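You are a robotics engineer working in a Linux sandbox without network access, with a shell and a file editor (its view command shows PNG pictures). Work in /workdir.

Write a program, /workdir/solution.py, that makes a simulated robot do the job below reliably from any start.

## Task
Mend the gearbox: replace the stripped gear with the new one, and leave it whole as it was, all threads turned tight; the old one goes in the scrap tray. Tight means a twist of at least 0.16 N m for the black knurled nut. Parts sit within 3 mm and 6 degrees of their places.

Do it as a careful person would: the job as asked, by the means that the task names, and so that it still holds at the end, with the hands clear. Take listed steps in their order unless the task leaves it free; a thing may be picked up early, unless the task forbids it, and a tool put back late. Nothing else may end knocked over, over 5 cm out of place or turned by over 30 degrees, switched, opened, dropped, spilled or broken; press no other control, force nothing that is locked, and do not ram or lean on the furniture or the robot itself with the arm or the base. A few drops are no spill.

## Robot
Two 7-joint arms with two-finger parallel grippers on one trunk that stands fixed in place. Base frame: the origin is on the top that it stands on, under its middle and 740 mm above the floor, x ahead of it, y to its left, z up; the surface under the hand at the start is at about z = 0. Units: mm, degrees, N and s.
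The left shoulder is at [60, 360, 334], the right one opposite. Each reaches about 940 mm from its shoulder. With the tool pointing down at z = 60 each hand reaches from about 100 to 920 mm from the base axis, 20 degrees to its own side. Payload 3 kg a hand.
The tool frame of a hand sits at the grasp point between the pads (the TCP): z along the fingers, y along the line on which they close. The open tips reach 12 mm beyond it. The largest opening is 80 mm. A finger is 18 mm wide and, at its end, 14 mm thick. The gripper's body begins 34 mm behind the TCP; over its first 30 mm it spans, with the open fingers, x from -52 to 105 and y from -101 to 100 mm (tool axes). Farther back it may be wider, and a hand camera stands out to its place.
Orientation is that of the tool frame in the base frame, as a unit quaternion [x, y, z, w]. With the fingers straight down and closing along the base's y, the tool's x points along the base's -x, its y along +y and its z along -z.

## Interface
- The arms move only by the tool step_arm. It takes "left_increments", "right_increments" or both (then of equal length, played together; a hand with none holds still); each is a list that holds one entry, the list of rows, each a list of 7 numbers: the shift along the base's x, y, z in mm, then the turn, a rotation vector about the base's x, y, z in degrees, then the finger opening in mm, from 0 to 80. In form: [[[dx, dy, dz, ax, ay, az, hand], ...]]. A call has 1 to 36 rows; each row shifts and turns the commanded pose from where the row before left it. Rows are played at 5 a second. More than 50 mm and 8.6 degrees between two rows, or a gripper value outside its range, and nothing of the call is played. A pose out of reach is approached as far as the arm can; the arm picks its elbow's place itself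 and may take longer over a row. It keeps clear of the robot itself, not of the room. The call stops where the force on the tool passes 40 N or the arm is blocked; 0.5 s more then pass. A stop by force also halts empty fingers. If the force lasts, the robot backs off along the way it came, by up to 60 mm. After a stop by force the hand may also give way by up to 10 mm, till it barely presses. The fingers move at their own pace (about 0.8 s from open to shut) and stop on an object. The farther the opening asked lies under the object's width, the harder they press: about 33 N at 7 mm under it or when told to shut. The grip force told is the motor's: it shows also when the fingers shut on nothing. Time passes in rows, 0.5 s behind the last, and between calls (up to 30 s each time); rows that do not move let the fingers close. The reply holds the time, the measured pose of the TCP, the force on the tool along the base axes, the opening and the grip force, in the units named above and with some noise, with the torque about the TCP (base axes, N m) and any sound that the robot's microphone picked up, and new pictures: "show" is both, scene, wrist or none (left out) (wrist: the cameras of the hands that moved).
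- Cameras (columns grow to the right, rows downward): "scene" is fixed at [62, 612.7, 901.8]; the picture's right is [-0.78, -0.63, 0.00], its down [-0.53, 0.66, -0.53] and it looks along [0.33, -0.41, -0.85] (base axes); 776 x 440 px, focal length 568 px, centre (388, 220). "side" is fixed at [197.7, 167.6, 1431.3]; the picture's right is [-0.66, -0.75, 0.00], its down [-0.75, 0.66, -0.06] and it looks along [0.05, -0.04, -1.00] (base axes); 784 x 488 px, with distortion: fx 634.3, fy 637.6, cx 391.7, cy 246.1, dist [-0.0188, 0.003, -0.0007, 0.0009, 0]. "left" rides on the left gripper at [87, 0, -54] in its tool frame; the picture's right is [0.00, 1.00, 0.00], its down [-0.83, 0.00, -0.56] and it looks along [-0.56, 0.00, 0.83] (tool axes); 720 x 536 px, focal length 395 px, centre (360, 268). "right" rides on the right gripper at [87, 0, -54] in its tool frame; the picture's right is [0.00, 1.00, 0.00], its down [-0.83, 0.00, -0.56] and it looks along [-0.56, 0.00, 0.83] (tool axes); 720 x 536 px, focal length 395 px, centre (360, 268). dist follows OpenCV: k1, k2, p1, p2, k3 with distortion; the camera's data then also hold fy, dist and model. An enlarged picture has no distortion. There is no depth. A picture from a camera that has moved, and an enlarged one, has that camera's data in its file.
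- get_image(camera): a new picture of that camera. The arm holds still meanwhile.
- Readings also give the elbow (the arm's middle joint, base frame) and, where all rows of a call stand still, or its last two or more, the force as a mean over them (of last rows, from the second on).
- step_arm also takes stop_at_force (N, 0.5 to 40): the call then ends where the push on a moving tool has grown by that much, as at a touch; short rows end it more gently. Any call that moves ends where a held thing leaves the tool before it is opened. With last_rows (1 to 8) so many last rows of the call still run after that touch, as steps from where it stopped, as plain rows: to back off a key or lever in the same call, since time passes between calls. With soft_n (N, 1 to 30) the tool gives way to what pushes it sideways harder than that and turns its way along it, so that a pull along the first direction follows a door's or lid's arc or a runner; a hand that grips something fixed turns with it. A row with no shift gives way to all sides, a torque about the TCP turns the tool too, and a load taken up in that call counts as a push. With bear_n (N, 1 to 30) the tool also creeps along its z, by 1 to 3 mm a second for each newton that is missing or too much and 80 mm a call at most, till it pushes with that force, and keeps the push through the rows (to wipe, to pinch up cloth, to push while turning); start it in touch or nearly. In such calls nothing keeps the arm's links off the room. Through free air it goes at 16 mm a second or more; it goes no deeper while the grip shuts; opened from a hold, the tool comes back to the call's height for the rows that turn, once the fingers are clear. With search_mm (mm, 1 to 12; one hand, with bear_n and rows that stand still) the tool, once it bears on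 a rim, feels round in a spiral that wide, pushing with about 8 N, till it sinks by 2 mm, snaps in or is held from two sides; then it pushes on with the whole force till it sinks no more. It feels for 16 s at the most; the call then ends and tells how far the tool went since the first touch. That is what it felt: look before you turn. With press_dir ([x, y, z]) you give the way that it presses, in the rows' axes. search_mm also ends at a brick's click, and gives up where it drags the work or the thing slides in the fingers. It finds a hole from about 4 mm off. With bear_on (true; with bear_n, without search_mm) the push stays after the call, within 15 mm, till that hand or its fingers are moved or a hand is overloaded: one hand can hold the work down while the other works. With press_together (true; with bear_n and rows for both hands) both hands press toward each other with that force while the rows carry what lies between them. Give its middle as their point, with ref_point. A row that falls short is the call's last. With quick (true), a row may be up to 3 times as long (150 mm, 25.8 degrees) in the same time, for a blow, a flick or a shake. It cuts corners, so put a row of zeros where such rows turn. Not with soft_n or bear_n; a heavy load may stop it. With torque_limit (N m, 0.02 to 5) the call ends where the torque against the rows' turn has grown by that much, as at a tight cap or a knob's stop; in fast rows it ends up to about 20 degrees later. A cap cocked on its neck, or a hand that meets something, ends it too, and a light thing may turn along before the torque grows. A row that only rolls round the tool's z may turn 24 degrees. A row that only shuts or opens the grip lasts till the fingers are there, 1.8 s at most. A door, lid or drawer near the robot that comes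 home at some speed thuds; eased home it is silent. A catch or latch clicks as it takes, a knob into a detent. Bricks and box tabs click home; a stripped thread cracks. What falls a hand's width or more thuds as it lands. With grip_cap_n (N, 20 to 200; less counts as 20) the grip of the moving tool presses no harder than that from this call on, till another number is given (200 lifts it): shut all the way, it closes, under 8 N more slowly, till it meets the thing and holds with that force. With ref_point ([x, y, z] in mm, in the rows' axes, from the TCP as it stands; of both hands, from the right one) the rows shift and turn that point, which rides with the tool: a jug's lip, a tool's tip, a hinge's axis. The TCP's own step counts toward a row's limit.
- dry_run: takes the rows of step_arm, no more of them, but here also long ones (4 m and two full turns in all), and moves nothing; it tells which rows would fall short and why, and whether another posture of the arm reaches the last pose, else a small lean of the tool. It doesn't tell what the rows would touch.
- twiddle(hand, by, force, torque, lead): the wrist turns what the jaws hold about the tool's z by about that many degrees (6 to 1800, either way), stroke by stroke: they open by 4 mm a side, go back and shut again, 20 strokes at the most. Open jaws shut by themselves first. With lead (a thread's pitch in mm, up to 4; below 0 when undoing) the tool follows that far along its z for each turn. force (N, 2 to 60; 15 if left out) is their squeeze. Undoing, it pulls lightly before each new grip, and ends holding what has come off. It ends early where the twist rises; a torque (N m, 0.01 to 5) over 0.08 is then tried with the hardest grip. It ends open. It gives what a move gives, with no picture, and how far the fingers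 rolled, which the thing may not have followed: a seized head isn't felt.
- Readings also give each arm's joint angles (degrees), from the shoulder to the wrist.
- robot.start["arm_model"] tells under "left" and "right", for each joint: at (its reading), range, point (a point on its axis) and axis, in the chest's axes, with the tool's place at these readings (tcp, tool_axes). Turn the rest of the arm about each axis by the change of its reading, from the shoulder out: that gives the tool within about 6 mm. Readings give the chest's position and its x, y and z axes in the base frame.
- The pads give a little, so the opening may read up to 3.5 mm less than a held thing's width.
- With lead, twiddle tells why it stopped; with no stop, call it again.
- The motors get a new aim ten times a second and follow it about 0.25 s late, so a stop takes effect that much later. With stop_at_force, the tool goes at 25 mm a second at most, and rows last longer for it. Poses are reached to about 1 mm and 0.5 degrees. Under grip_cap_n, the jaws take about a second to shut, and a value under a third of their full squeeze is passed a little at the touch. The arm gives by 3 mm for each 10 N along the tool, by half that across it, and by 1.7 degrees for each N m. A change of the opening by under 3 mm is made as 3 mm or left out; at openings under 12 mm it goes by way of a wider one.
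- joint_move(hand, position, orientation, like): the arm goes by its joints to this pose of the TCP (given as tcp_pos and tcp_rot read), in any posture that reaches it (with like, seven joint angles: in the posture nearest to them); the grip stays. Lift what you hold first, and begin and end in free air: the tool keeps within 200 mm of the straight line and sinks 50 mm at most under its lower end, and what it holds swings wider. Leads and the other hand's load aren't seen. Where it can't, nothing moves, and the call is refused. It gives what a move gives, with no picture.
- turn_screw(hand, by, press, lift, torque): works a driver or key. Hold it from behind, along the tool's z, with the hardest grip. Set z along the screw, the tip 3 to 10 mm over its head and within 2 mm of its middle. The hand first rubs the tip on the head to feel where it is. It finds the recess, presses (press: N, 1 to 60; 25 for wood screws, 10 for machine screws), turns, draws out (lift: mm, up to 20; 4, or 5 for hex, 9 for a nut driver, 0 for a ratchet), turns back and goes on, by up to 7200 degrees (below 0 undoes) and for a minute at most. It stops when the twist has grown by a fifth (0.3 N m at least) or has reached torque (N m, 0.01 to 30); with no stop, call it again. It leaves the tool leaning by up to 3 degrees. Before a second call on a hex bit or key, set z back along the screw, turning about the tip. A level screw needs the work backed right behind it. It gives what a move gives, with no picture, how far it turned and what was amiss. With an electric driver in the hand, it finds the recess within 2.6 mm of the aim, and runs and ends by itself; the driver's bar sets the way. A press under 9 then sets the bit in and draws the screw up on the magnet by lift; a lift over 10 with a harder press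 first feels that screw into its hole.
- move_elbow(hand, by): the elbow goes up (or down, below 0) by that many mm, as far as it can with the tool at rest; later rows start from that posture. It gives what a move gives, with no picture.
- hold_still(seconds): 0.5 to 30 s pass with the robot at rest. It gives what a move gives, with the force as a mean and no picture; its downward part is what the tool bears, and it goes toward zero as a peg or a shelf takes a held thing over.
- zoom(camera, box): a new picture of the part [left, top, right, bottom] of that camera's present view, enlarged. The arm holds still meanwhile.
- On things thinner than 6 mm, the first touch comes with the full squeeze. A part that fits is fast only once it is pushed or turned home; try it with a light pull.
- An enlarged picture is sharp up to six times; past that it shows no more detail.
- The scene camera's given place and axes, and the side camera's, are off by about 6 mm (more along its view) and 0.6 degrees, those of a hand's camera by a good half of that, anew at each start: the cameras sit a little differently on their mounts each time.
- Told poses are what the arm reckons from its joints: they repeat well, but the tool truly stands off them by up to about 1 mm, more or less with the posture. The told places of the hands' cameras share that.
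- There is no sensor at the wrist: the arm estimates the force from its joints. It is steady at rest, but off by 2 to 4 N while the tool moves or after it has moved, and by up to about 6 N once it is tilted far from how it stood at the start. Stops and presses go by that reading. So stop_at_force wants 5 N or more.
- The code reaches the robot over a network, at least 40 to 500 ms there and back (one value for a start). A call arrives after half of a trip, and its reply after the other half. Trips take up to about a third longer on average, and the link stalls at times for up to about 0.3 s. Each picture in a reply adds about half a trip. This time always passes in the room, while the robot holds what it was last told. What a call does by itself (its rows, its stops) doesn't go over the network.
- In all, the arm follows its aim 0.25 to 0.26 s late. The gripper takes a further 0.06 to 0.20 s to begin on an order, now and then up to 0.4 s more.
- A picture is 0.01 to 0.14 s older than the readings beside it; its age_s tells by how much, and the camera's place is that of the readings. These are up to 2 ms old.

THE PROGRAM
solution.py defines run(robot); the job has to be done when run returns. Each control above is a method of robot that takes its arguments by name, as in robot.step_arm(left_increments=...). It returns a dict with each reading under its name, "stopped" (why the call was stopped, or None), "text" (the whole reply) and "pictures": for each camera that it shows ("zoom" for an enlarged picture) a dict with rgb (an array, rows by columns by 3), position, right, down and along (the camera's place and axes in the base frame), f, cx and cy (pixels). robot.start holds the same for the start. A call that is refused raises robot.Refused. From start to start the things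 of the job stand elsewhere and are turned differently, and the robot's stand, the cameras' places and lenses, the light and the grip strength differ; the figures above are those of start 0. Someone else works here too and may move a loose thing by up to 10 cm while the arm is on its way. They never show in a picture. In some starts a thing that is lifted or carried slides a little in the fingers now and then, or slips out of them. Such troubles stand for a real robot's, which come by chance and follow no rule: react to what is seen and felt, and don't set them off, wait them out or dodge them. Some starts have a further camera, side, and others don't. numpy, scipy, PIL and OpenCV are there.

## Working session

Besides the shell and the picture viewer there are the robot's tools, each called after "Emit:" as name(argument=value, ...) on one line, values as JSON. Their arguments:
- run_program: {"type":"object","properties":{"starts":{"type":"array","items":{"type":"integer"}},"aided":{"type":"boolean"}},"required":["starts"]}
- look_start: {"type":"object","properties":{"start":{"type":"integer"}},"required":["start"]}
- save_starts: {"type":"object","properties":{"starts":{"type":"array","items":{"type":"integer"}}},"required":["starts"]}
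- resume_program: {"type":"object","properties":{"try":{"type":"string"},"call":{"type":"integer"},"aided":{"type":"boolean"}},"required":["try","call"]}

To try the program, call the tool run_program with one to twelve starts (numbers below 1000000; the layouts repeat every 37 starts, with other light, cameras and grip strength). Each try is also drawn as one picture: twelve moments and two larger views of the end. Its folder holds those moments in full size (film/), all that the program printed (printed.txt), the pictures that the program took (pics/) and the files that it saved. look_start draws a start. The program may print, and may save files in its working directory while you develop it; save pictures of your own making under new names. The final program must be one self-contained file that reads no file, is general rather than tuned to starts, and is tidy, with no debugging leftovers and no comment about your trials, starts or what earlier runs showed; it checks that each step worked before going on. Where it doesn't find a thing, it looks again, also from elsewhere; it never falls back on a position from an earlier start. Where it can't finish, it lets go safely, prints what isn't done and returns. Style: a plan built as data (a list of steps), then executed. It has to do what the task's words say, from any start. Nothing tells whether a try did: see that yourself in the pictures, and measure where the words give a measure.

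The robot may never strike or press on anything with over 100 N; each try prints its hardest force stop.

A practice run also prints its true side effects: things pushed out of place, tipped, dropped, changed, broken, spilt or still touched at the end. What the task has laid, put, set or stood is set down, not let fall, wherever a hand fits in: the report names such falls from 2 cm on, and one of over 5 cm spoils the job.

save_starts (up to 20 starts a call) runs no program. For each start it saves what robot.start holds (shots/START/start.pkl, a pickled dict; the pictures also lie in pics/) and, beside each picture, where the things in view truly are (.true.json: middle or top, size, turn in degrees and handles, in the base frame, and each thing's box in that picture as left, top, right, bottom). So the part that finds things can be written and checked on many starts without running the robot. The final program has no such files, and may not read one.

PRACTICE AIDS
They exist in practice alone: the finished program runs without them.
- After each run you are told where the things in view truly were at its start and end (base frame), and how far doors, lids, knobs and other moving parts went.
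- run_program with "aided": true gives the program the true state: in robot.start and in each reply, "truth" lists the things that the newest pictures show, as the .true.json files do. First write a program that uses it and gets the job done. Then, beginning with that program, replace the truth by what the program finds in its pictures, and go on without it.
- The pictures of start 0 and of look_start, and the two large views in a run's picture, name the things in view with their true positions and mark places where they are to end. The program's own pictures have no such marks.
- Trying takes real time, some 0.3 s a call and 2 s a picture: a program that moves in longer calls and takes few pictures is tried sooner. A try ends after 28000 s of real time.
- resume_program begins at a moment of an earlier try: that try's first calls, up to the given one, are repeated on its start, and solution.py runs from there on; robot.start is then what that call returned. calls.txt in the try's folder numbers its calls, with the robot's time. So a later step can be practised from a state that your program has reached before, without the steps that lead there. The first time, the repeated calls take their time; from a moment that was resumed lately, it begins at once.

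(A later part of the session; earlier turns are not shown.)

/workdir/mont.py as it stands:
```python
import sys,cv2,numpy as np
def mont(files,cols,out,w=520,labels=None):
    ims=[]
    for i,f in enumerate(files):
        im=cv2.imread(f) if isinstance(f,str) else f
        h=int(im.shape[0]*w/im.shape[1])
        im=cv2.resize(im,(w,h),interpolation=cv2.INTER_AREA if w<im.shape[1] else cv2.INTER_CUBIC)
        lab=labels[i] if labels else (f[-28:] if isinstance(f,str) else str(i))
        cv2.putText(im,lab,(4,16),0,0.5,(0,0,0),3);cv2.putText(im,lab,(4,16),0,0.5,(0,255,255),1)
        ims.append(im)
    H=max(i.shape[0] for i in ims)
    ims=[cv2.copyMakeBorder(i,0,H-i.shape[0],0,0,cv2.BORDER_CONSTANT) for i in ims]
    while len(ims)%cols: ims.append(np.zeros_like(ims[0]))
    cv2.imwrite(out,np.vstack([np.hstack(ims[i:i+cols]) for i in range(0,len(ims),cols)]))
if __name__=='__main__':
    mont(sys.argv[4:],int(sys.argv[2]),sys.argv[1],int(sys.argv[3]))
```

View /workdir/v/a.png

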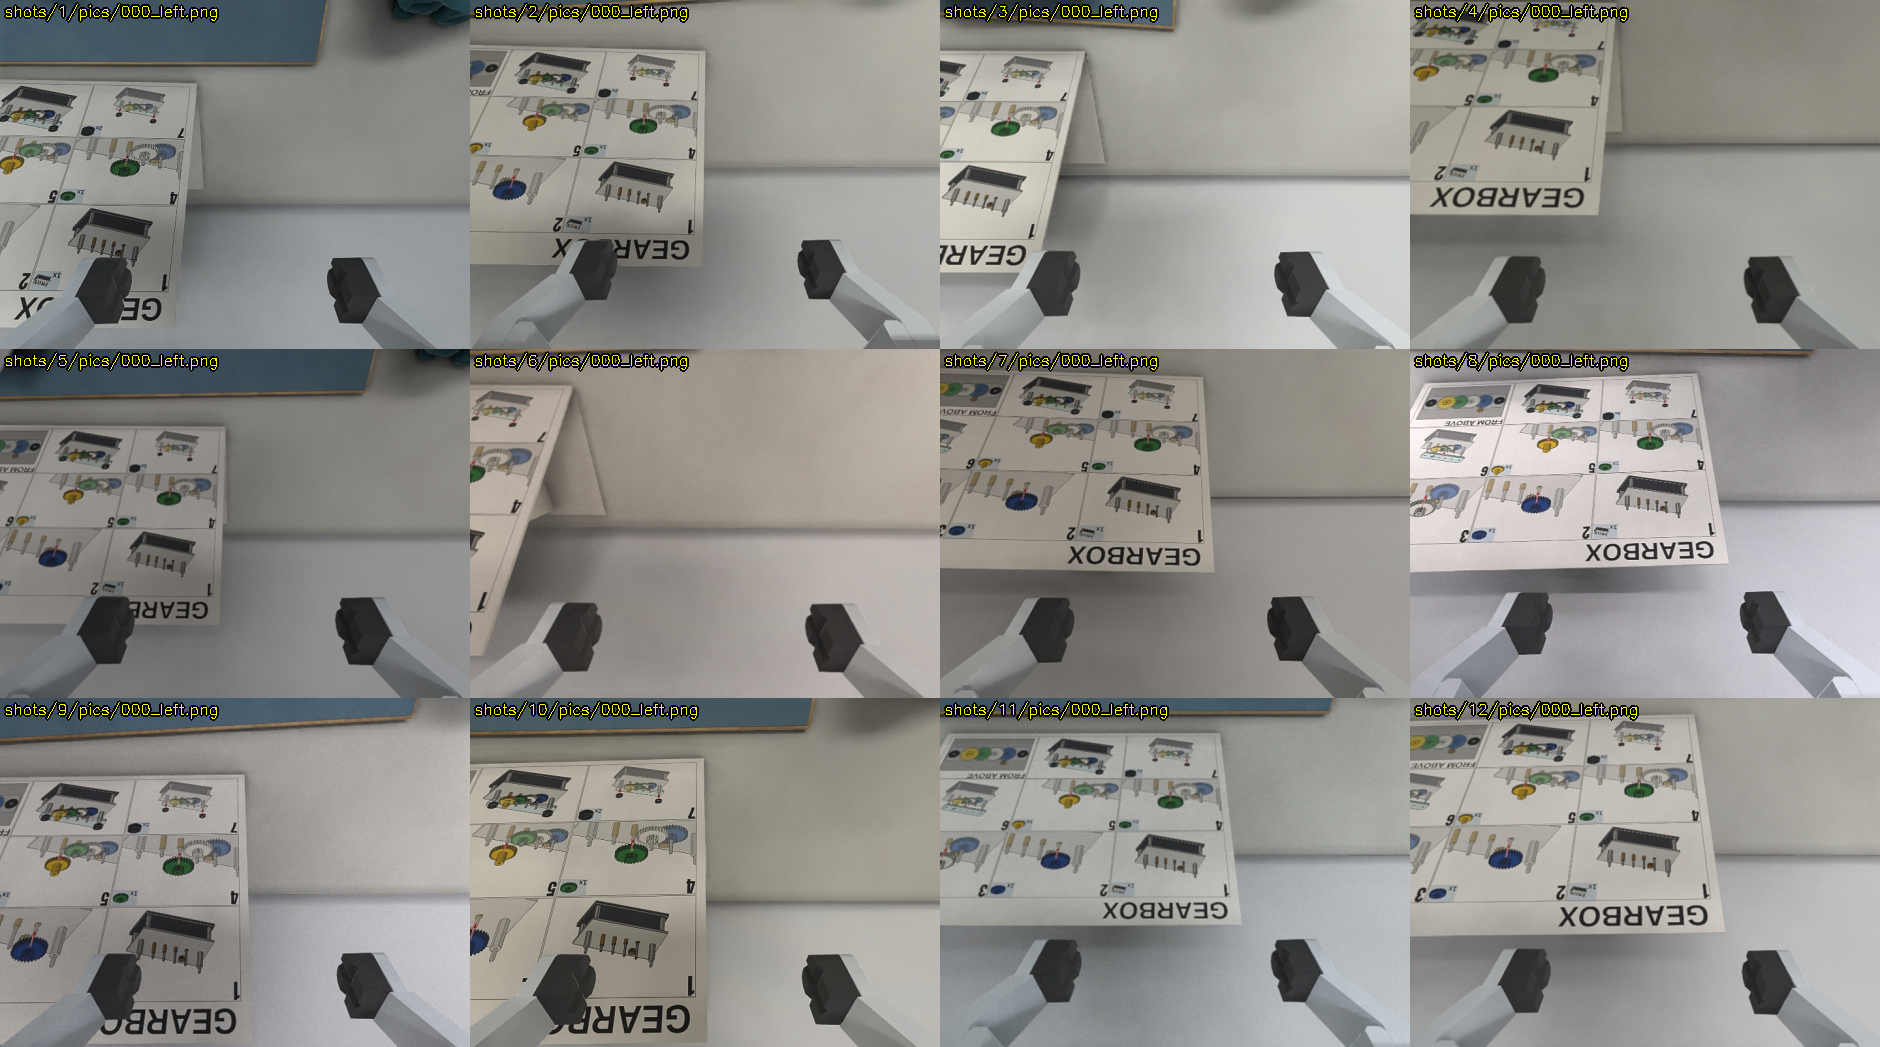

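```bash
cd /workdir; cat > lib0.py <<'E'
import numpy as np, os, sys, time, pickle
from scipy.spatial.transform import Rotation as Rot
np.set_printoptions(precision=2,suppress=True,linewidth=160)
DOWN=Rot.from_quat([0,1,0,0])
def ori(yaw=0,pitch=0,roll=0):
    return Rot.from_euler('z',yaw,degrees=True)*Rot.from_euler('y',pitch,degrees=True)*Rot.from_euler('x',roll,degrees=True)*DOWN
def ypr(R): return (R*DOWN.inv()).as_euler('ZYX',degrees=True)
class Log:
    def __init__(s,robot):
        s.r=robot;s.start=robot.start;s.Refused=robot.Refused;s.f=open('log.pkl','wb');s.n=0
        pickle.dump(('start',{},robot.start),s.f)
    def __getattr__(s,name):
        def call(**kw):
            rep=getattr(s.r,name)(**kw);s.n+=1
            pickle.dump((name,kw,rep),s.f);s.f.flush()
            return rep
        return call
def extra(rep):
    return ' | '.join(l for l in rep['text'].split('\n') if not l.startswith(('left_','right_','chest','t:')))
class Arm:
    def __init__(s,robot,side):
        s.r=robot;s.side=side;s.upd(robot.start);s.g=robot.start[side+'_opening']
    def upd(s,rep):
        s.last=rep
        s.p=np.array(rep[s.side+'_tcp_pos'],float);s.R=Rot.from_quat(rep[s.side+'_tcp_rot'])
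        return rep
    def say(s,tag=''):
        r=s.last;h=s.side
        print(f"[{s.r.n}] {tag} t={r['t']} p={s.p} ypr={ypr(s.R)} F={r[h+'_ft_force']} M={r[h+'_moment']} op={r[h+'_opening']} gf={r[h+'_gripper_force']} stop={r['stopped']} {extra(r)}")
    def rows(s,rows,**kw):
        return s.upd(s.r.step_arm(**{s.side+'_increments':[[list(map(float,r)) for r in rows]]},**kw))
    def go(s,p=None,R=None,g=None,step=40,astep=8,still=1,**kw):
        p=s.p if p is None else np.array(p,float);R=s.R if R is None else R
        if g is not None:s.g=g
        d=p-s.p;w=(R*s.R.inv()).as_rotvec(degrees=True)
        n=int(max(1,np.ceil(np.linalg.norm(d)/step),np.ceil(np.linalg.norm(w)/astep)))
        rows=[[*(d/n),*(w/n),s.g]]*n+[[0,0,0,0,0,0,s.g]]*still
        while len(rows)>36:
            s.rows(rows[:30]);rows=rows[30:]
        return s.rows(rows,**kw)
    def exact(s,p,R,g=None,n=4,verbose=False,**kw):
        for i in range(n):
            s.go(p,R,g,**kw)
            e=np.linalg.norm(s.p-p);a=np.degrees((R*s.R.inv()).magnitude())
            if verbose: print('   err',s.p-p,(s.R*R.inv()).as_rotvec(degrees=True))
            if e<0.25 and a<0.2:break
    def grip(s,g,**kw):
        s.g=g;return s.rows([[0,0,0,0,0,0,g]]*3,**kw)
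    def tw(s,**kw):
        s.upd(s.r.twiddle(hand=s.side,**kw));s.g=s.last[s.side+'_opening'];s.say('twiddle %s'%kw)
    def truth(s,names=None,cam='side'):
        r=s.r.get_image(camera=cam)
        for t in r.get('truth',[]):
            if names is None or any(n in t['name'] for n in names): print('     T',t['name'],t.get('centre'),t.get('yaw'),t.get('tilt'))
def look_pose(target,dist,yaw,elev):
    R=ori(yaw,pitch=(elev-55.85))
    along=R.apply([-0.5613,0,0.8276]);cam=np.array(target)-along*dist
    return cam-R.apply([87,0,-54]),R
def readlog(path):
    out=[]
    with open(path,'rb') as f:
        while True:
            try: out.append(pickle.load(f))
            except EOFError: return out
E
cat > solution.py <<'E'
import sys;sys.path.insert(0,'/workdir')
from lib0 import *
def run(robot):
    robot=Log(robot)
    L=Arm(robot,'left');Rr=Arm(robot,'right')
    print(robot.start['truth'][:2])
    Rr.go([400,-330,380])
    c=np.array([377,104,0.]);a=-70;u=np.array([np.cos(np.radians(a)),np.sin(np.radians(a)),0])
    P=lambda x,z:c+u*x+[0,0,z]
    R=ori(a)
    L.exact(P(-83,180),R,45,verbose=True);L.say();robot.get_image(camera='left')
    L.exact(P(-83,138),R,verbose=True);L.say();robot.get_image(camera='left')
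    L.grip(0,show='wrist');L.say('grip')
    for i in range(6):
        L.tw(by=-720,lead=-1.0,force=20,torque=0.6)
        L.truth(['nut','frame'],'left')
        if L.g<30 and L.last['left_gripper_force']>5:break
    L.go(L.p+[0,0,30],g=0,step=5,show='wrist');L.say('lift');L.truth(['nut','frame'],'left')
E
```

```text
(no output)
```

Emit:
run_program(starts=[0], aided=true)

```text
start 0: the program ran to its end; ended at 209 s after 22 calls; force stops 0; side effects: gm nut0 is still touched; picture: runs/004_start0/film.png
truly, at the start (base frame, mm): gearbox frame middle [377.0, 104.0, 72.0], turned -70.0 degrees; blue gear middle [362.0, 146.0, 85.0], turned -70.0 degrees; new gear middle [242.0, 415.0, 21.0], turned -9.0 degrees; green gear middle [382.0, 90.0, 103.0], turned -70.0 degrees; yellow output gear middle [392.0, 62.0, 119.0], turned -70.0 degrees; clear gear cover middle [377.0, 104.0, 120.0], turned -70.0 degrees; black knurled nut middle [349.0, 182.0, 132.0], turned -70.0 degrees; black knurled nut middle [405.0, 26.0, 132.0], turned -70.0 degrees; stripped gear middle [372.0, 118.0, 94.0], turned -70.0 degrees; scrap top [416.0, -145.0, 16.0], turned -90.0 degrees; gearbox repair leaflet middle [618.0, 189.0, 133.0], turned -89.0 degrees; scrap tray middle [416.0, -145.0, 25.0], turned -90.0 degrees; gearbox repair kit board middle [350.0, 150.0, 6.0], turned -90.0 degrees
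truly, at the end (base frame, mm): gearbox frame middle [376.0, 105.0, 72.0], turned -70.0 degrees; blue gear middle [361.0, 147.0, 85.0], turned -70.0 degrees; new gear middle [242.0, 415.0, 21.0], turned -9.0 degrees; green gear middle [381.0, 91.0, 103.0], turned -70.0 degrees; yellow output gear middle [391.0, 62.0, 119.0], turned -70.0 degrees; clear gear cover middle [376.0, 105.0, 120.0], turned -70.0 degrees; black knurled nut middle [348.0, 183.0, 173.0], turned 103.0 degrees; black knurled nut middle [405.0, 27.0, 132.0], turned -70.0 degrees; stripped gear middle [371.0, 119.0, 94.0], turned -70.0 degrees; scrap top [416.0, -145.0, 16.0], turned -90.0 degrees; gearbox repair kit board middle [350.0, 150.0, 6.0], turned -90.0 degrees; gearbox repair leaflet middle [618.0, 189.0, 133.0], turned -89.0 degrees; scrap tray middle [416.0, -145.0, 25.0], turned -90.0 degrees; yellow cloth middle [310.0, -348.0, 20.0], its own corners [[200.0, -310.0, 1.0], [305.0, -362.0, 1.0], [354.0, -429.0, 1.0], [317.0, -285.0, 1.0]], 20% lying open
9 -0.05]
   err [ 0.49 -0.09  0.2 ] [-0.07 -0.09 -0.05]
   err [-0.51  0.01  0.  ] [ 0.36  0.31 -0.05]
[10]  t=13.8 p=[348.1 182.  138. ] ypr=[-70.05   0.44  -0.17] F=[-0.3, 0.7, -1.8] M=[-0.1, -0.21, 0.01] op=45.1 gf=0.0 stop=None left joints allow a turn about the tool's z of: [210.0, -200.0]
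[12] grip t=15.9 p=[348.4 182.2 138.1] ypr=[-70.05   0.28  -0.2 ] F=[2.0, 2.0, -1.8] M=[-0.12, -0.14, -0.07] op=26.2 gf=33.4 stop=None left joints allow a turn about the tool's z of: [210.0, -200.0]
[13] twiddle {'by': -720, 'lead': -1.0, 'force': 20, 'torque': 0.6} t=67.0 p=[347.8 182.6 139.1] ypr=[109.7   -0.22   0.29] F=[-0.4, 1.7, -0.9] M=[-0.4, -0.15, -0.06] op=41.4 gf=0.0 stop=None fingers rolled: -720.0 | strokes: 5
     T gearbox frame [376.0, 105.0, 72.0] -70.0 0
     T black knurled nut [348.0, 183.0, 134.0] -72.0 0
     T black knurled nut [404.0, 27.0, 132.0] -70.0 0
[15] twiddle {'by': -720, 'lead': -1.0, 'force': 20, 'torque': 0.6} t=127.3 p=[347.5 183.7 141.5] ypr=[109.7    0.4    0.56] F=[0.2, 0.9, 1.3] M=[-0.31, -0.13, -0.12] op=41.4 gf=0.1 stop=None fingers rolled: -720.0 | strokes: 5
     T gearbox frame [376.0, 105.0, 72.0] -70.0 0
     T black knurled nut [348.0, 183.0, 136.0] -73.0 0
     T black knurled nut [405.0, 27.0, 132.0] -70.0 0
[17] twiddle {'by': -720, 'lead': -1.0, 'force': 20, 'torque': 0.6} t=187.9 p=[348.  182.8 143.1] ypr=[109.7    0.57   0.02] F=[-0.2, 1.8, -1.1] M=[-0.39, -0.2, 0.05] op=41.4 gf=0.1 stop=None fingers rolled: -720.0 | strokes: 5
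     T gearbox frame [376.0, 105.0, 72.0] -70.0 0
     T black knurled nut [348.0, 183.0, 138.0] -77.0 0
     T black knurled nut [405.0, 27.0, 132.0] -70.0 0
[19] twiddle {'by': -720, 'lead': -1.0, 'force': 20, 'torque': 0.6} t=205.8 p=[347.7 183.5 148.2] ypr=[109.63   0.51  -0.08] F=[0.7, 2.5, -1.5] M=[-0.39, -0.01, -0.22] op=26.2 gf=17.3 stop=it has come off its thread and is still held fingers rolled: -180.0 | strokes: 2 | stopped: it has come off its thread and is still held
     T gearbox frame [376.0, 105.0, 72.0] -70.0 0
     T black knurled nut [348.0, 183.0, 143.0] 103.0 1
     T black knurled nut [405.0, 27.0, 132.0] -70.0 0
[21] lift t=208.3 p=[347.6 183.6 178.7] ypr=[109.63   0.51  -0.08] F=[-0.6, 1.9, -1.3] M=[-0.28, -0.29, -0.32] op=26.0 gf=32.0 stop=None left joints allow a turn about the tool's z of: [360.0, -20.0]
     T gearbox frame [376.0, 105.0, 72.0] -70.0 0
     T black knurled nut [348.0, 183.0, 173.0] 103.0 1
     T black knurled nut [405.0, 27.0, 132.0] -70.0 0
```

```bash
cd /workdir; head -14 runs/004_start0/printed.txt | cut -c1-250; ls runs/004_start0 runs/004_start0/pics; P=runs/004_start0/pics;  python3 mont.py v/a.png 2 720 $(ls $P/*left.png | sed -n '2p;3p;4p;9p')
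```

```text
[{'name': 'gearbox frame', 'centre': [377.0, 104.0, 72.0], 'size': [200.0, 110.0, 121.0], 'yaw': -70.0, 'tilt': 0, 'foot_top_z': [12.0, 133.0]}, {'name': 'blue gear', 'centre': [362.0, 146.0, 85.0], 'size': [48.0, 47.0, 18.0], 'yaw': -70.0, 'tilt': 0
   err [-0.41 -0.59  0.4 ] [-0.16 -0.03 -0.21]
   err [ 0.59  0.21 -0.7 ] [-0.07 -0.09 -0.05]
   err [-0.01  0.91  0.5 ] [0.26 0.38 0.36]
   err [-0.11 -0.19  0.6 ] [-0.07 -0.09 -0.05]
[5]  t=8.8 p=[348.5 181.8 180.6] ypr=[-70.05  -0.09   0.07] F=[0.2, 0.6, -0.7] M=[-0.11, -0.13, 0.06] op=45.1 gf=0.0 stop=None left joints allow a turn about the tool's z of: [210.0, -200.0]
   err [-0.51 -0.09 -0.8 ] [-0.07 -0.09 -0.05]
   err [ 0.59 -0.09  0.1 ] [-0.07 -0.09 -0.05]
   err [ 0.49 -0.09  0.2 ] [-0.07 -0.09 -0.05]
   err [-0.51  0.01  0.  ] [ 0.36  0.31 -0.05]
[10]  t=13.8 p=[348.1 182.  138. ] ypr=[-70.05   0.44  -0.17] F=[-0.3, 0.7, -1.8] M=[-0.1, -0.21, 0.01] op=45.1 gf=0.0 stop=None left joints allow a turn about the tool's z of: [210.0, -200.0]
[12] grip t=15.9 p=[348.4 182.2 138.1] ypr=[-70.05   0.28  -0.2 ] F=[2.0, 2.0, -1.8] M=[-0.12, -0.14, -0.07] op=26.2 gf=33.4 stop=None left joints allow a turn about the tool's z of: [210.0, -200.0]
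[13] twiddle {'by': -720, 'lead': -1.0, 'force': 20, 'torque': 0.6} t=67.0 p=[347.8 182.6 139.1] ypr=[109.7   -0.22   0.29] F=[-0.4, 1.7, -0.9] M=[-0.4, -0.15, -0.06] op=41.4 gf=0.0 stop=None fingers rolled: -720.0 | strokes: 5
     T gearbox frame [376.0, 105.0, 72.0] -70.0 0
runs/004_start0:
calls.txt
film
film.png
log.pkl
pics
printed.txt
solution.py

runs/004_start0/pics:
000_left.json
000_left.png
000_right.json
000_right.png
000_scene.json
000_scene.png
000_side.json
000_side.png
007_left.json
007_left.png
013_left.json
013_left.png
014_left.json
014_left.png
018_left.json
018_left.png
021_left.json
021_left.png
024_left.json
024_left.png
027_left.json
027_left.png
028_left.json
028_left.png
029_left.json
029_left.png
```

View /workdir/v/a.png

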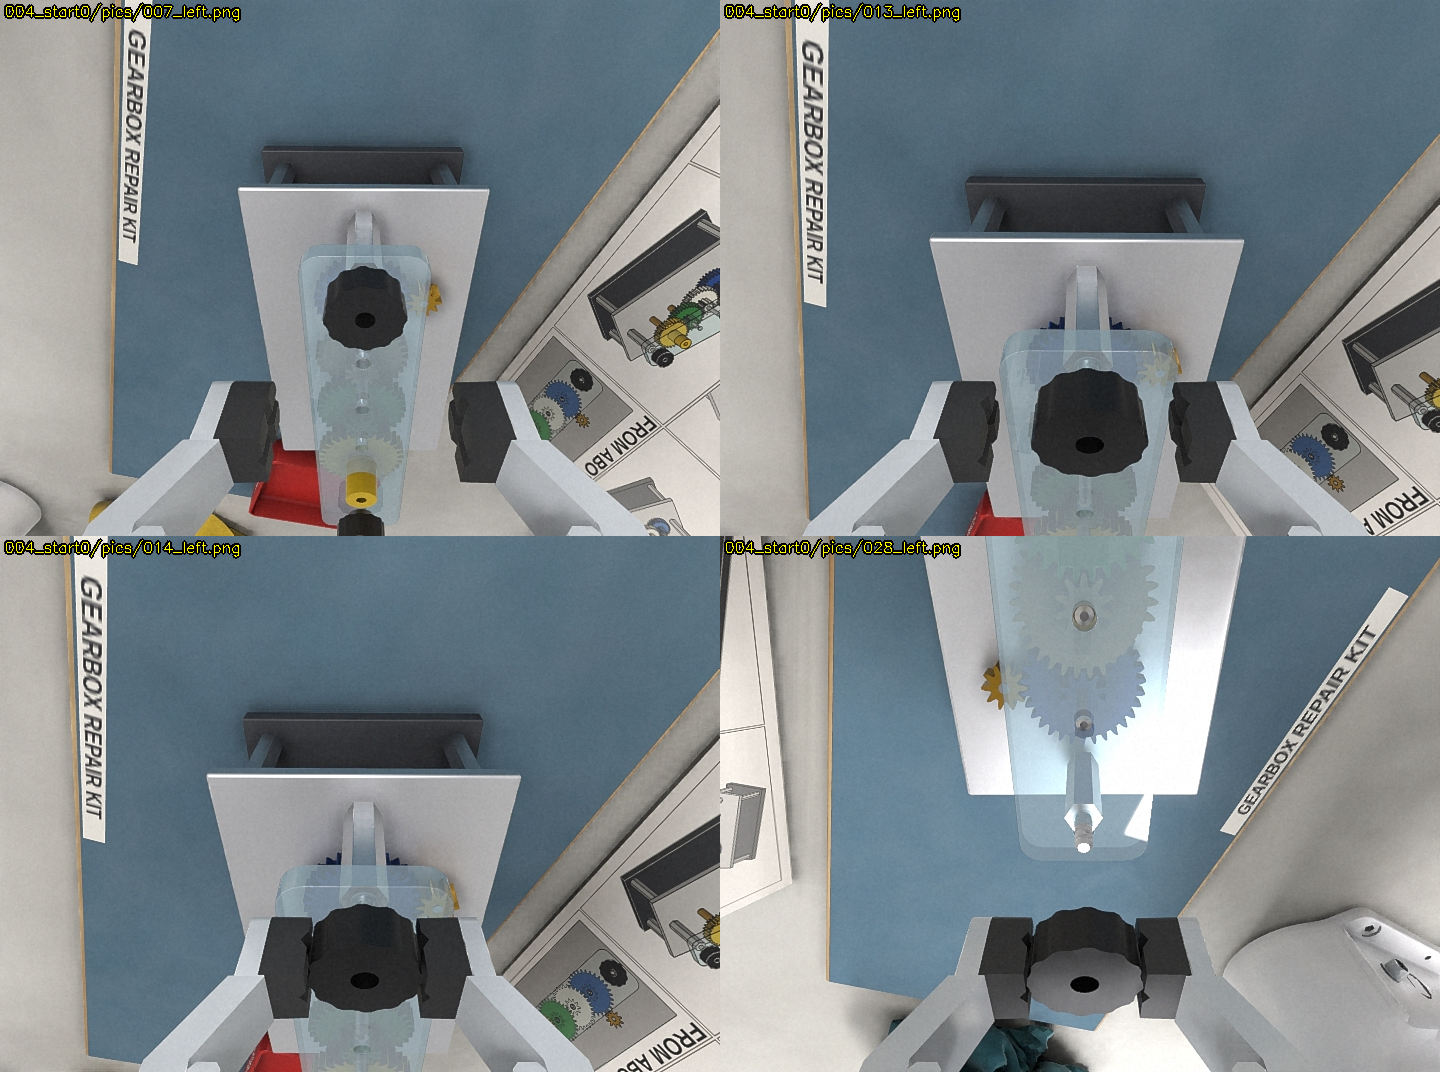

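```bash
cd /workdir; cat > solution.py <<'E'
import sys;sys.path.insert(0,'/workdir')
from lib0 import *
def run(robot):
    robot=Log(robot)
    L=Arm(robot,'left');Rr=Arm(robot,'right')
    Rr.go([400,-330,380])
    R=ori(-70);p=np.array([372,118,190.])
    def pr(t): print(t,L.last['t'],L.p-p,(L.R*R.inv()).as_rotvec(degrees=True),L.last['left_ft_force'],L.last['left_joint angles'])
    L.go(p,R,50);pr('go')
    for i in range(3): L.upd(robot.hold_still(seconds=1));pr('hold')
    for i in range(3): L.rows([[0,0,0,0,0,0,50]]*2);pr('zero')
    for i in range(6): L.rows([[0.2,0,0,0,0,0,50]]);pr('+x.2')
    for i in range(6): L.rows([[-0.2,0,0,0,0,0,50]]);pr('-x.2')
    for i in range(3):
        L.rows([[0,0,10,0,0,0,50]]*2);pr('up')
        L.rows([[0,0,-10,0,0,0,50]]*2);pr('down')
    for i in range(8): L.rows([[0,0,-1,0,0,0,50]]*3);pr('down3')
    for i in range(3):
        L.rows([[0,20,20,0,0,0,50]]*2);pr('away')
        L.rows([[0,-20,-20,0,0,0,50]]*2);pr('back')
    t=time.time();robot.get_image(camera='left');print(time.time()-t)
    t=time.time();L.upd(robot.hold_still(seconds=10));print(time.time()-t)
    t=time.time();L.rows([[0,0,1,0,0,0,50]]*30);print(time.time()-t)
E
python3 - <<'E'
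import sys;sys.path.insert(0,'/workdir')
from lib0 import *
for run in ['004_start0']:
  for name,kw,rep in readlog(f'/workdir/runs/{run}/log.pkl'):
    if 'left' in rep.get('pictures',{}):
        p=rep['pictures']['left']
        if 'left_tcp_rot' not in rep: print(name,list(rep));continue
        R=Rot.from_quat(rep['left_tcp_rot']);C=np.array([p['right'],p['down'],p['along']]).T
        print(name,R.inv().apply(p['position']-np.array(rep['left_tcp_pos'])),(R.inv()*Rot.from_matrix(C)).as_euler('ZYX',degrees=True),p['age_s'])
E
```

```text
start [ 86.6   0.6 -53.5] [ 90.06   0.08 -34.15] 0.047
get_image ['stopped', 'text', 'taken', 'truth', 'pictures']
get_image ['stopped', 'text', 'taken', 'truth', 'pictures']
step_arm [ 87.06   0.15 -53.57] [ 90.02  -0.01 -34.12] 0.05
get_image ['stopped', 'text', 'taken', 'truth', 'pictures']
get_image ['stopped', 'text', 'taken', 'truth', 'pictures']
get_image ['stopped', 'text', 'taken', 'truth', 'pictures']
get_image ['stopped', 'text', 'taken', 'truth', 'pictures']
step_arm [ 86.08  -0.44 -53.64] [ 90.05   0.01 -34.26] 0.037
get_image ['stopped', 'text', 'taken', 'truth', 'pictures']
```

Emit:
run_program(starts=[0])

```text
start 0: the program ran to its end; ended at 67 s after 43 calls; force stops 0; side effects: none; picture: runs/005_start0/film.png
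truly, at the start (base frame, mm): gearbox frame middle [377.0, 104.0, 72.0], turned -70.0 degrees; blue gear middle [362.0, 146.0, 85.0], turned -70.0 degrees; new gear middle [242.0, 415.0, 21.0], turned -9.0 degrees; green gear middle [382.0, 90.0, 103.0], turned -70.0 degrees; yellow output gear middle [392.0, 62.0, 119.0], turned -70.0 degrees; clear gear cover middle [377.0, 104.0, 120.0], turned -70.0 degrees; black knurled nut middle [349.0, 182.0, 132.0], turned -70.0 degrees; black knurled nut middle [405.0, 26.0, 132.0], turned -70.0 degrees; stripped gear middle [372.0, 118.0, 94.0], turned -70.0 degrees; scrap top [416.0, -145.0, 16.0], turned -90.0 degrees; gearbox repair leaflet middle [618.0, 189.0, 133.0], turned -89.0 degrees; scrap tray middle [416.0, -145.0, 25.0], turned -90.0 degrees; gearbox repair kit board middle [350.0, 150.0, 6.0], turned -90.0 degrees
truly, at the end (base frame, mm): gearbox frame middle [377.0, 104.0, 72.0], turned -70.0 degrees; blue gear middle [362.0, 146.0, 85.0], turned -70.0 degrees; new gear middle [242.0, 415.0, 21.0], turned -9.0 degrees; green gear middle [382.0, 90.0, 103.0], turned -70.0 degrees; yellow output gear middle [392.0, 62.0, 119.0], turned -70.0 degrees; clear gear cover middle [377.0, 104.0, 120.0], turned -70.0 degrees; black knurled nut middle [349.0, 182.0, 132.0], turned -70.0 degrees; black knurled nut middle [405.0, 26.0, 132.0], turned -70.0 degrees; stripped gear middle [372.0, 118.0, 94.0], turned -70.0 degrees; scrap top [416.0, -145.0, 16.0], turned -90.0 degrees; gearbox repair kit board middle [350.0, 150.0, 6.0], turned -90.0 degrees; gearbox repair leaflet middle [618.0, 189.0, 133.0], turned -89.0 degrees; scrap tray middle [416.0, -145.0, 25.0], turned -90.0 degrees; yellow cloth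 middle [310.0, -348.0, 20.0], its own corners [[200.0, -310.0, 1.0], [305.0, -362.0, 1.0], [354.0, -429.0, 1.0], [317.0, -285.0, 1.0]], 20% lying open
 [31.3, -11.9, 6.8, 156.0, 2.2, 36.0, -33.9]
-x.2 24.3 [0.8 0.2 0.2] [ 0.09 -0.07 -0.05] [-1.1, 0.3, -0.6] [31.3, -11.9, 6.8, 156.0, 2.2, 36.0, -33.9]
-x.2 25.2 [0.8 0.2 0.2] [ 0.09 -0.07 -0.05] [-1.1, 0.3, -0.6] [31.3, -11.9, 6.8, 156.0, 2.2, 36.0, -33.9]
up 26.3 [-0.4  0.6 20.2] [ 0.09 -0.07 -0.05] [-1.2, 0.8, -1.7] [31.4, -15.1, 6.7, 155.4, 2.6, 39.7, -34.2]
down 27.4 [ 0.4 -0.2  0.3] [ 0.25 -0.04 -0.05] [-1.3, 1.2, -1.2] [31.3, -12.0, 6.9, 156.0, 2.2, 36.0, -33.9]
up 28.6 [-0.1  0.1 20.7] [ 0.09 -0.07 -0.05] [-1.1, 0.5, -0.6] [31.4, -15.1, 6.8, 155.3, 2.6, 39.7, -34.2]
down 29.7 [-0.2  0.2  0. ] [ 0.09 -0.07 -0.05] [-0.3, 1.1, -0.9] [31.2, -12.0, 7.0, 156.1, 2.3, 35.9, -33.9]
up 30.8 [-0.2  0.  20.4] [ 0.09 -0.07 -0.05] [-0.7, 0.2, -1.0] [31.3, -15.0, 6.9, 155.3, 2.6, 39.7, -34.2]
down 32.0 [-0.5  0.4 -0.1] [ 0.25 -0.04 -0.05] [-0.2, 1.4, -0.6] [31.1, -12.1, 7.1, 156.2, 2.3, 35.9, -33.9]
down3 33.3 [-0.2 -0.4 -2.9] [ 0.09 -0.07 -0.05] [0.0, 1.1, -1.0] [31.1, -11.5, 7.1, 156.2, 2.2, 35.4, -33.9]
down3 34.6 [-0.2 -0.3 -6.2] [ 0.07  0.09 -0.05] [0.6, 2.1, -0.3] [31.1, -11.1, 7.2, 156.3, 2.2, 34.8, -33.8]
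down3 35.9 [ 0.1  0.  -9.3] [ 0.09 -0.07 -0.05] [0.6, 1.0, 0.7] [31.0, -10.6, 7.2, 156.4, 2.1, 34.2, -33.8]
down3 37.2 [  0.    0.1 -12.1] [ 0.09 -0.07 -0.05] [-0.1, 0.9, -0.1] [31.0, -10.1, 7.2, 156.5, 2.1, 33.6, -33.7]
down3 38.6 [  0.   -0.3 -15.1] [ 0.07  0.09 -0.05] [-0.1, 0.9, 0.3] [31.0, -9.6, 7.2, 156.5, 2.0, 33.1, -33.7]
down3 39.9 [  0.4  -0.2 -17.8] [ 0.09 -0.07 -0.05] [0.1, 1.1, -0.5] [30.9, -9.1, 7.3, 156.6, 1.9, 32.6, -33.6]
down3 41.2 [ -0.2   0.1 -21.2] [ 0.07  0.09 -0.05] [0.7, 1.0, -0.5] [30.9, -8.6, 7.3, 156.8, 1.8, 31.9, -33.6]
down3 42.6 [  0.    0.  -23.6] [ 0.09 -0.07 -0.05] [0.7, 2.0, -0.7] [30.9, -8.2, 7.3, 156.8, 1.8, 31.4, -33.5]
away 43.8 [-0.1 39.9 15.8] [ 0.09 -0.07 -0.05] [0.2, 0.3, -1.0] [29.1, -18.5, 4.2, 159.5, 2.0, 38.9, -38.6]
back 45.0 [  0.    0.4 -23.9] [ 0.32  0.06 -0.05] [-1.2, 1.6, -0.9] [30.6, -8.2, 7.6, 156.8, 1.7, 31.5, -33.4]
away 46.1 [-0.2 40.5 16.3] [ 0.03 -0.16 -0.05] [0.7, 1.7, -0.7] [28.9, -18.7, 4.3, 159.7, 2.1, 38.9, -38.8]
back 47.2 [  0.5   0.  -24. ] [ 0.25 -0.04 -0.05] [-1.5, 1.9, 0.9] [30.4, -8.1, 7.8, 156.7, 1.7, 31.5, -33.5]
away 48.4 [ 0.1 40.5 15.7] [ 0.    0.   -0.05] [0.2, 0.7, -0.9] [28.7, -18.5, 4.5, 159.6, 2.2, 38.9, -38.9]
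back 49.5 [ -0.2   0.5 -24.2] [ 0.32  0.06 -0.05] [0.2, -0.1, -0.7] [30.2, -8.2, 8.0, 156.8, 1.8, 31.5, -33.5]
1.5282459259033203
6.4662816524505615
4.797791242599487
```

```bash
cd /workdir; cat $(ls -d runs/* | tail -1)/printed.txt
```

```text
go 5.4 [-0.5 -0.5  0.4] [ 0.25 -0.04 -0.21] [-0.7, -0.5, -0.9] [31.4, -12.1, 6.9, 156.1, 2.2, 36.0, -33.9]
hold 7.1 [-0.4 -0.3  0.5] [ 0.09 -0.07 -0.05] [-0.7, -0.5, -1.0] [31.4, -12.1, 6.9, 156.1, 2.2, 36.0, -33.9]
hold 8.8 [-0.4 -0.3  0.5] [ 0.09 -0.07 -0.05] [-0.7, -0.5, -1.0] [31.4, -12.1, 6.9, 156.1, 2.2, 36.0, -33.9]
hold 10.6 [-0.4 -0.3  0.5] [ 0.09 -0.07 -0.05] [-0.7, -0.5, -1.0] [31.4, -12.1, 6.9, 156.1, 2.2, 36.0, -33.9]
zero 11.7 [-0.4 -0.3  0.5] [ 0.09 -0.07 -0.05] [-0.7, -0.4, -0.9] [31.4, -12.1, 6.9, 156.1, 2.2, 36.0, -33.9]
zero 12.8 [-0.4 -0.3  0.5] [ 0.09 -0.07 -0.05] [-0.7, -0.4, -0.9] [31.4, -12.1, 6.9, 156.1, 2.2, 36.0, -33.9]
zero 14.0 [-0.4 -0.3  0.5] [ 0.09 -0.07 -0.05] [-0.7, -0.4, -1.0] [31.4, -12.1, 6.9, 156.1, 2.2, 36.0, -33.9]
+x.2 14.9 [-0.4 -0.3  0.5] [ 0.09 -0.07 -0.05] [-0.8, -0.4, -0.9] [31.4, -12.1, 6.9, 156.1, 2.2, 36.0, -33.9]
+x.2 15.8 [0.7 0.5 0.6] [ 0.09 -0.07 -0.05] [-1.0, -0.5, -0.9] [31.3, -12.0, 6.8, 156.0, 2.2, 36.0, -34.0]
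+x.2 16.8 [0.6 0.5 0.6] [ 0.09 -0.07 -0.05] [-1.1, -0.4, -0.9] [31.3, -12.0, 6.8, 156.0, 2.2, 36.0, -34.0]
+x.2 17.7 [0.6 0.5 0.6] [ 0.09 -0.07 -0.05] [-1.0, -0.4, -0.8] [31.3, -12.0, 6.8, 156.0, 2.2, 36.0, -34.0]
+x.2 18.6 [0.6 0.5 0.6] [ 0.09 -0.07 -0.05] [-1.1, -0.4, -0.8] [31.3, -12.0, 6.8, 156.0, 2.2, 36.0, -34.0]
+x.2 19.5 [ 1.1 -0.4  0.4] [ 0.09 -0.07 -0.05] [-0.9, -0.3, -0.9] [31.3, -11.9, 6.8, 155.9, 2.2, 36.0, -33.9]
-x.2 20.5 [ 1.  -0.3  0.4] [ 0.09 -0.07 -0.05] [-0.9, -0.2, -0.8] [31.3, -11.9, 6.8, 155.9, 2.2, 36.0, -33.9]
-x.2 21.5 [ 1.1 -0.3  0.4] [ 0.09 -0.07 -0.05] [-0.9, -0.2, -0.8] [31.3, -11.9, 6.8, 155.9, 2.2, 36.0, -33.9]
-x.2 22.4 [0.8 0.3 0.2] [ 0.09 -0.07 -0.05] [-1.1, 0.4, -0.6] [31.3, -12.0, 6.8, 156.0, 2.2, 36.0, -33.9]
-x.2 23.3 [0.8 0.2 0.2] [ 0.09 -0.07 -0.05] [-1.1, 0.4, -0.6] [31.3, -11.9, 6.8, 156.0, 2.2, 36.0, -33.9]
-x.2 24.3 [0.8 0.2 0.2] [ 0.09 -0.07 -0.05] [-1.1, 0.3, -0.6] [31.3, -11.9, 6.8, 156.0, 2.2, 36.0, -33.9]
-x.2 25.2 [0.8 0.2 0.2] [ 0.09 -0.07 -0.05] [-1.1, 0.3, -0.6] [31.3, -11.9, 6.8, 156.0, 2.2, 36.0, -33.9]
up 26.3 [-0.4  0.6 20.2] [ 0.09 -0.07 -0.05] [-1.2, 0.8, -1.7] [31.4, -15.1, 6.7, 155.4, 2.6, 39.7, -34.2]
down 27.4 [ 0.4 -0.2  0.3] [ 0.25 -0.04 -0.05] [-1.3, 1.2, -1.2] [31.3, -12.0, 6.9, 156.0, 2.2, 36.0, -33.9]
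up 28.6 [-0.1  0.1 20.7] [ 0.09 -0.07 -0.05] [-1.1, 0.5, -0.6] [31.4, -15.1, 6.8, 155.3, 2.6, 39.7, -34.2]
down 29.7 [-0.2  0.2  0. ] [ 0.09 -0.07 -0.05] [-0.3, 1.1, -0.9] [31.2, -12.0, 7.0, 156.1, 2.3, 35.9, -33.9]
up 30.8 [-0.2  0.  20.4] [ 0.09 -0.07 -0.05] [-0.7, 0.2, -1.0] [31.3, -15.0, 6.9, 155.3, 2.6, 39.7, -34.2]
down 32.0 [-0.5  0.4 -0.1] [ 0.25 -0.04 -0.05] [-0.2, 1.4, -0.6] [31.1, -12.1, 7.1, 156.2, 2.3, 35.9, -33.9]
down3 33.3 [-0.2 -0.4 -2.9] [ 0.09 -0.07 -0.05] [0.0, 1.1, -1.0] [31.1, -11.5, 7.1, 156.2, 2.2, 35.4, -33.9]
down3 34.6 [-0.2 -0.3 -6.2] [ 0.07  0.09 -0.05] [0.6, 2.1, -0.3] [31.1, -11.1, 7.2, 156.3, 2.2, 34.8, -33.8]
down3 35.9 [ 0.1  0.  -9.3] [ 0.09 -0.07 -0.05] [0.6, 1.0, 0.7] [31.0, -10.6, 7.2, 156.4, 2.1, 34.2, -33.8]
down3 37.2 [  0.    0.1 -12.1] [ 0.09 -0.07 -0.05] [-0.1, 0.9, -0.1] [31.0, -10.1, 7.2, 156.5, 2.1, 33.6, -33.7]
down3 38.6 [  0.   -0.3 -15.1] [ 0.07  0.09 -0.05] [-0.1, 0.9, 0.3] [31.0, -9.6, 7.2, 156.5, 2.0, 33.1, -33.7]
down3 39.9 [  0.4  -0.2 -17.8] [ 0.09 -0.07 -0.05] [0.1, 1.1, -0.5] [30.9, -9.1, 7.3, 156.6, 1.9, 32.6, -33.6]
down3 41.2 [ -0.2   0.1 -21.2] [ 0.07  0.09 -0.05] [0.7, 1.0, -0.5] [30.9, -8.6, 7.3, 156.8, 1.8, 31.9, -33.6]
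down3 42.6 [  0.    0.  -23.6] [ 0.09 -0.07 -0.05] [0.7, 2.0, -0.7] [30.9, -8.2, 7.3, 156.8, 1.8, 31.4, -33.5]
away 43.8 [-0.1 39.9 15.8] [ 0.09 -0.07 -0.05] [0.2, 0.3, -1.0] [29.1, -18.5, 4.2, 159.5, 2.0, 38.9, -38.6]
back 45.0 [  0.    0.4 -23.9] [ 0.32  0.06 -0.05] [-1.2, 1.6, -0.9] [30.6, -8.2, 7.6, 156.8, 1.7, 31.5, -33.4]
away 46.1 [-0.2 40.5 16.3] [ 0.03 -0.16 -0.05] [0.7, 1.7, -0.7] [28.9, -18.7, 4.3, 159.7, 2.1, 38.9, -38.8]
back 47.2 [  0.5   0.  -24. ] [ 0.25 -0.04 -0.05] [-1.5, 1.9, 0.9] [30.4, -8.1, 7.8, 156.7, 1.7, 31.5, -33.5]
away 48.4 [ 0.1 40.5 15.7] [ 0.    0.   -0.05] [0.2, 0.7, -0.9] [28.7, -18.5, 4.5, 159.6, 2.2, 38.9, -38.9]
back 49.5 [ -0.2   0.5 -24.2] [ 0.32  0.06 -0.05] [0.2, -0.1, -0.7] [30.2, -8.2, 8.0, 156.8, 1.8, 31.5, -33.5]
1.5282459259033203
6.4662816524505615
4.797791242599487
```

```bash
cd /workdir
python3 - <<'E'
s=open('/workdir/lib0.py').read()
a=s.index('class Arm');b=s.index('def look_pose')
new='''class Arm:
    def __init__(s,robot,side):
        s.r=robot;s.side=side;s.upd(robot.start);s.g=robot.start[side+'_opening'];s.sync()
    def sync(s): s.cp=s.p.copy();s.cR=s.R;s.k=1
    def upd(s,rep):
        s.last=rep
        s.p=np.array(rep[s.side+'_tcp_pos'],float);s.R=Rot.from_quat(rep[s.side+'_tcp_rot'])
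        return rep
    def say(s,tag=''):
        r=s.last;h=s.side
        print(f"[{s.r.n}] {tag} t={r['t']} p={s.p} d={s.p-s.cp} ypr={ypr(s.R)} F={r[h+'_ft_force']} M={r[h+'_moment']} op={r[h+'_opening']} gf={r[h+'_gripper_force']} stop={r['stopped']} {extra(r)}")
    def rows(s,rows,**kw):
        rep=s.upd(s.r.step_arm(**{s.side+'_increments':[[list(map(float,r)) for r in rows]]},**kw))
        for r in rows: s.cp=s.cp+r[:3];s.cR=Rot.from_rotvec(r[3:6],degrees=True)*s.cR
        if rep['stopped'] or 'bear_n' in kw or 'soft_n' in kw: s.sync()
        return rep
    def go(s,p=None,R=None,g=None,step=40,astep=8,still=1,free=True,**kw):
        p=s.cp if p is None else np.array(p,float);R=s.cR if R is None else R
        if g is not None:s.g=g
        d=p-s.cp;w=(R*s.cR.inv()).as_rotvec(degrees=True)
        n=int(max(1,np.ceil(np.linalg.norm(d)/step),np.ceil(np.linalg.norm(w)/astep)))
        rows=[[*(d/n),*(w/n),s.g]]*n+[[0,0,0,0,0,0,s.g]]*still
        while len(rows)>36:
            s.rows(rows[:30]);rows=rows[30:]
        rep=s.rows(rows,**kw)
        if free and np.linalg.norm(d)>5 and not rep['stopped']:
            s.k+=1;w=1/s.k
            s.cp=s.cp+w*(s.p-s.cp);s.cR=Rot.from_rotvec(w*(s.R*s.cR.inv()).as_rotvec())*s.cR
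        return rep
    def grip(s,g,**kw):
        s.g=g;return s.rows([[0,0,0,0,0,0,g]],**kw)
    def tw(s,**kw):
        s.upd(s.r.twiddle(hand=s.side,**kw));s.g=s.last[s.side+'_opening'];s.sync();s.say('twiddle %s'%kw)
    def truth(s,names=None,cam='left'):
        r=s.r.get_image(camera=cam)
        print('     T',*[f"{t['name']} {t.get('centre')} {t.get('yaw')} {t.get('tilt')};" for t in r.get('truth',[]) if names is None or any(n in t['name'] for n in names)])
'''
s=s[:a]+new+s[b:]
s=s.replace("not l.startswith(('left_','right_','chest','t:'))","not l.startswith(('left_','right_','chest','t:','left joints allow','right joints allow'))")
open('/workdir/lib0.py','w').write(s)
E
cat > solution.py <<'E'
import sys;sys.path.insert(0,'/workdir')
from lib0 import *
def run(robot):
    robot=Log(robot)
    L=Arm(robot,'left');L.g=0
    c=np.array([376.3,104.7,0.]);a=-70;u=np.array([np.cos(np.radians(a)),np.sin(np.radians(a)),0])
    P=lambda x,z:c+u*x+[0,0,z]
    R=ori(a);RP=ori(-90);Z=np.array([0,0,1.])
    def park(xy,z,op,name):
        L.go(L.cp*[1,1,0]+190*Z);L.go([*xy,190],RP);L.go([*xy,z+8]);L.truth([name])
        L.go([*xy,z-4],step=2,stop_at_force=5,free=False);L.say('down '+name)
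        L.grip(op);L.say('open');L.go([*xy,70]);L.truth([name]);L.go([*xy,190])
    L.go(R=ori(20))
    park((290,330),26,45,'nut')
    L.go(P(83,180),ori(-160),45);L.go(P(83,138))
    for i in range(12):
        L.grip(0);L.say('grip')
        L.rows([[0,0,20/360,0,0,20,0]]*12);L.say('turn')
        L.rows([[0,0,1,0,0,0,0]]*2+[[0,0,0,0,0,0,0]]*2);L.say('pull')
        if i>7:L.truth(['nut'])
        free=L.last['left_ft_force'][2]>-3.5 and i>7
        if free:break
        L.rows([[0,0,-2,0,0,0,0]])
        L.grip(38);L.rows([[0,0,0,0,0,-20,38]]*12)
    L.truth(['nut','frame'])
    L.go(L.cp+[0,0,20],step=3);L.go(R=ori(0));park((340,480),26,45,'nut')
    L.go(P(0,180),R,62);L.truth(['frame','cover']);L.go(P(0,125));L.grip(0,show='wrist');L.say('cover')
    for i in range(4):L.go(L.cp+5*Z,step=2,free=False,stop_at_force=10);L.say('lift')
    park((430,400),25,62,'cover')
    for x,z,xy,zp,op,name in[(45,131,(340,400),39,35,'yellow'),(15,104,(340,330),24.5,62,'green'),(-15,102,(270,260),29,62,'stripped')]:
        L.go(P(x,180),R,op);L.truth(['frame',name]);L.go(P(x,z),stop_at_force=8);L.say('at');L.grip(0,show='wrist');L.say(name)
        for i in range(4):L.go(L.cp+10*Z,step=2,free=False,stop_at_force=10);L.say('lift')
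        park(xy,zp,op,name)
    L.go(P(-15,180),R);L.truth()
E
```

```text
(no output)
```

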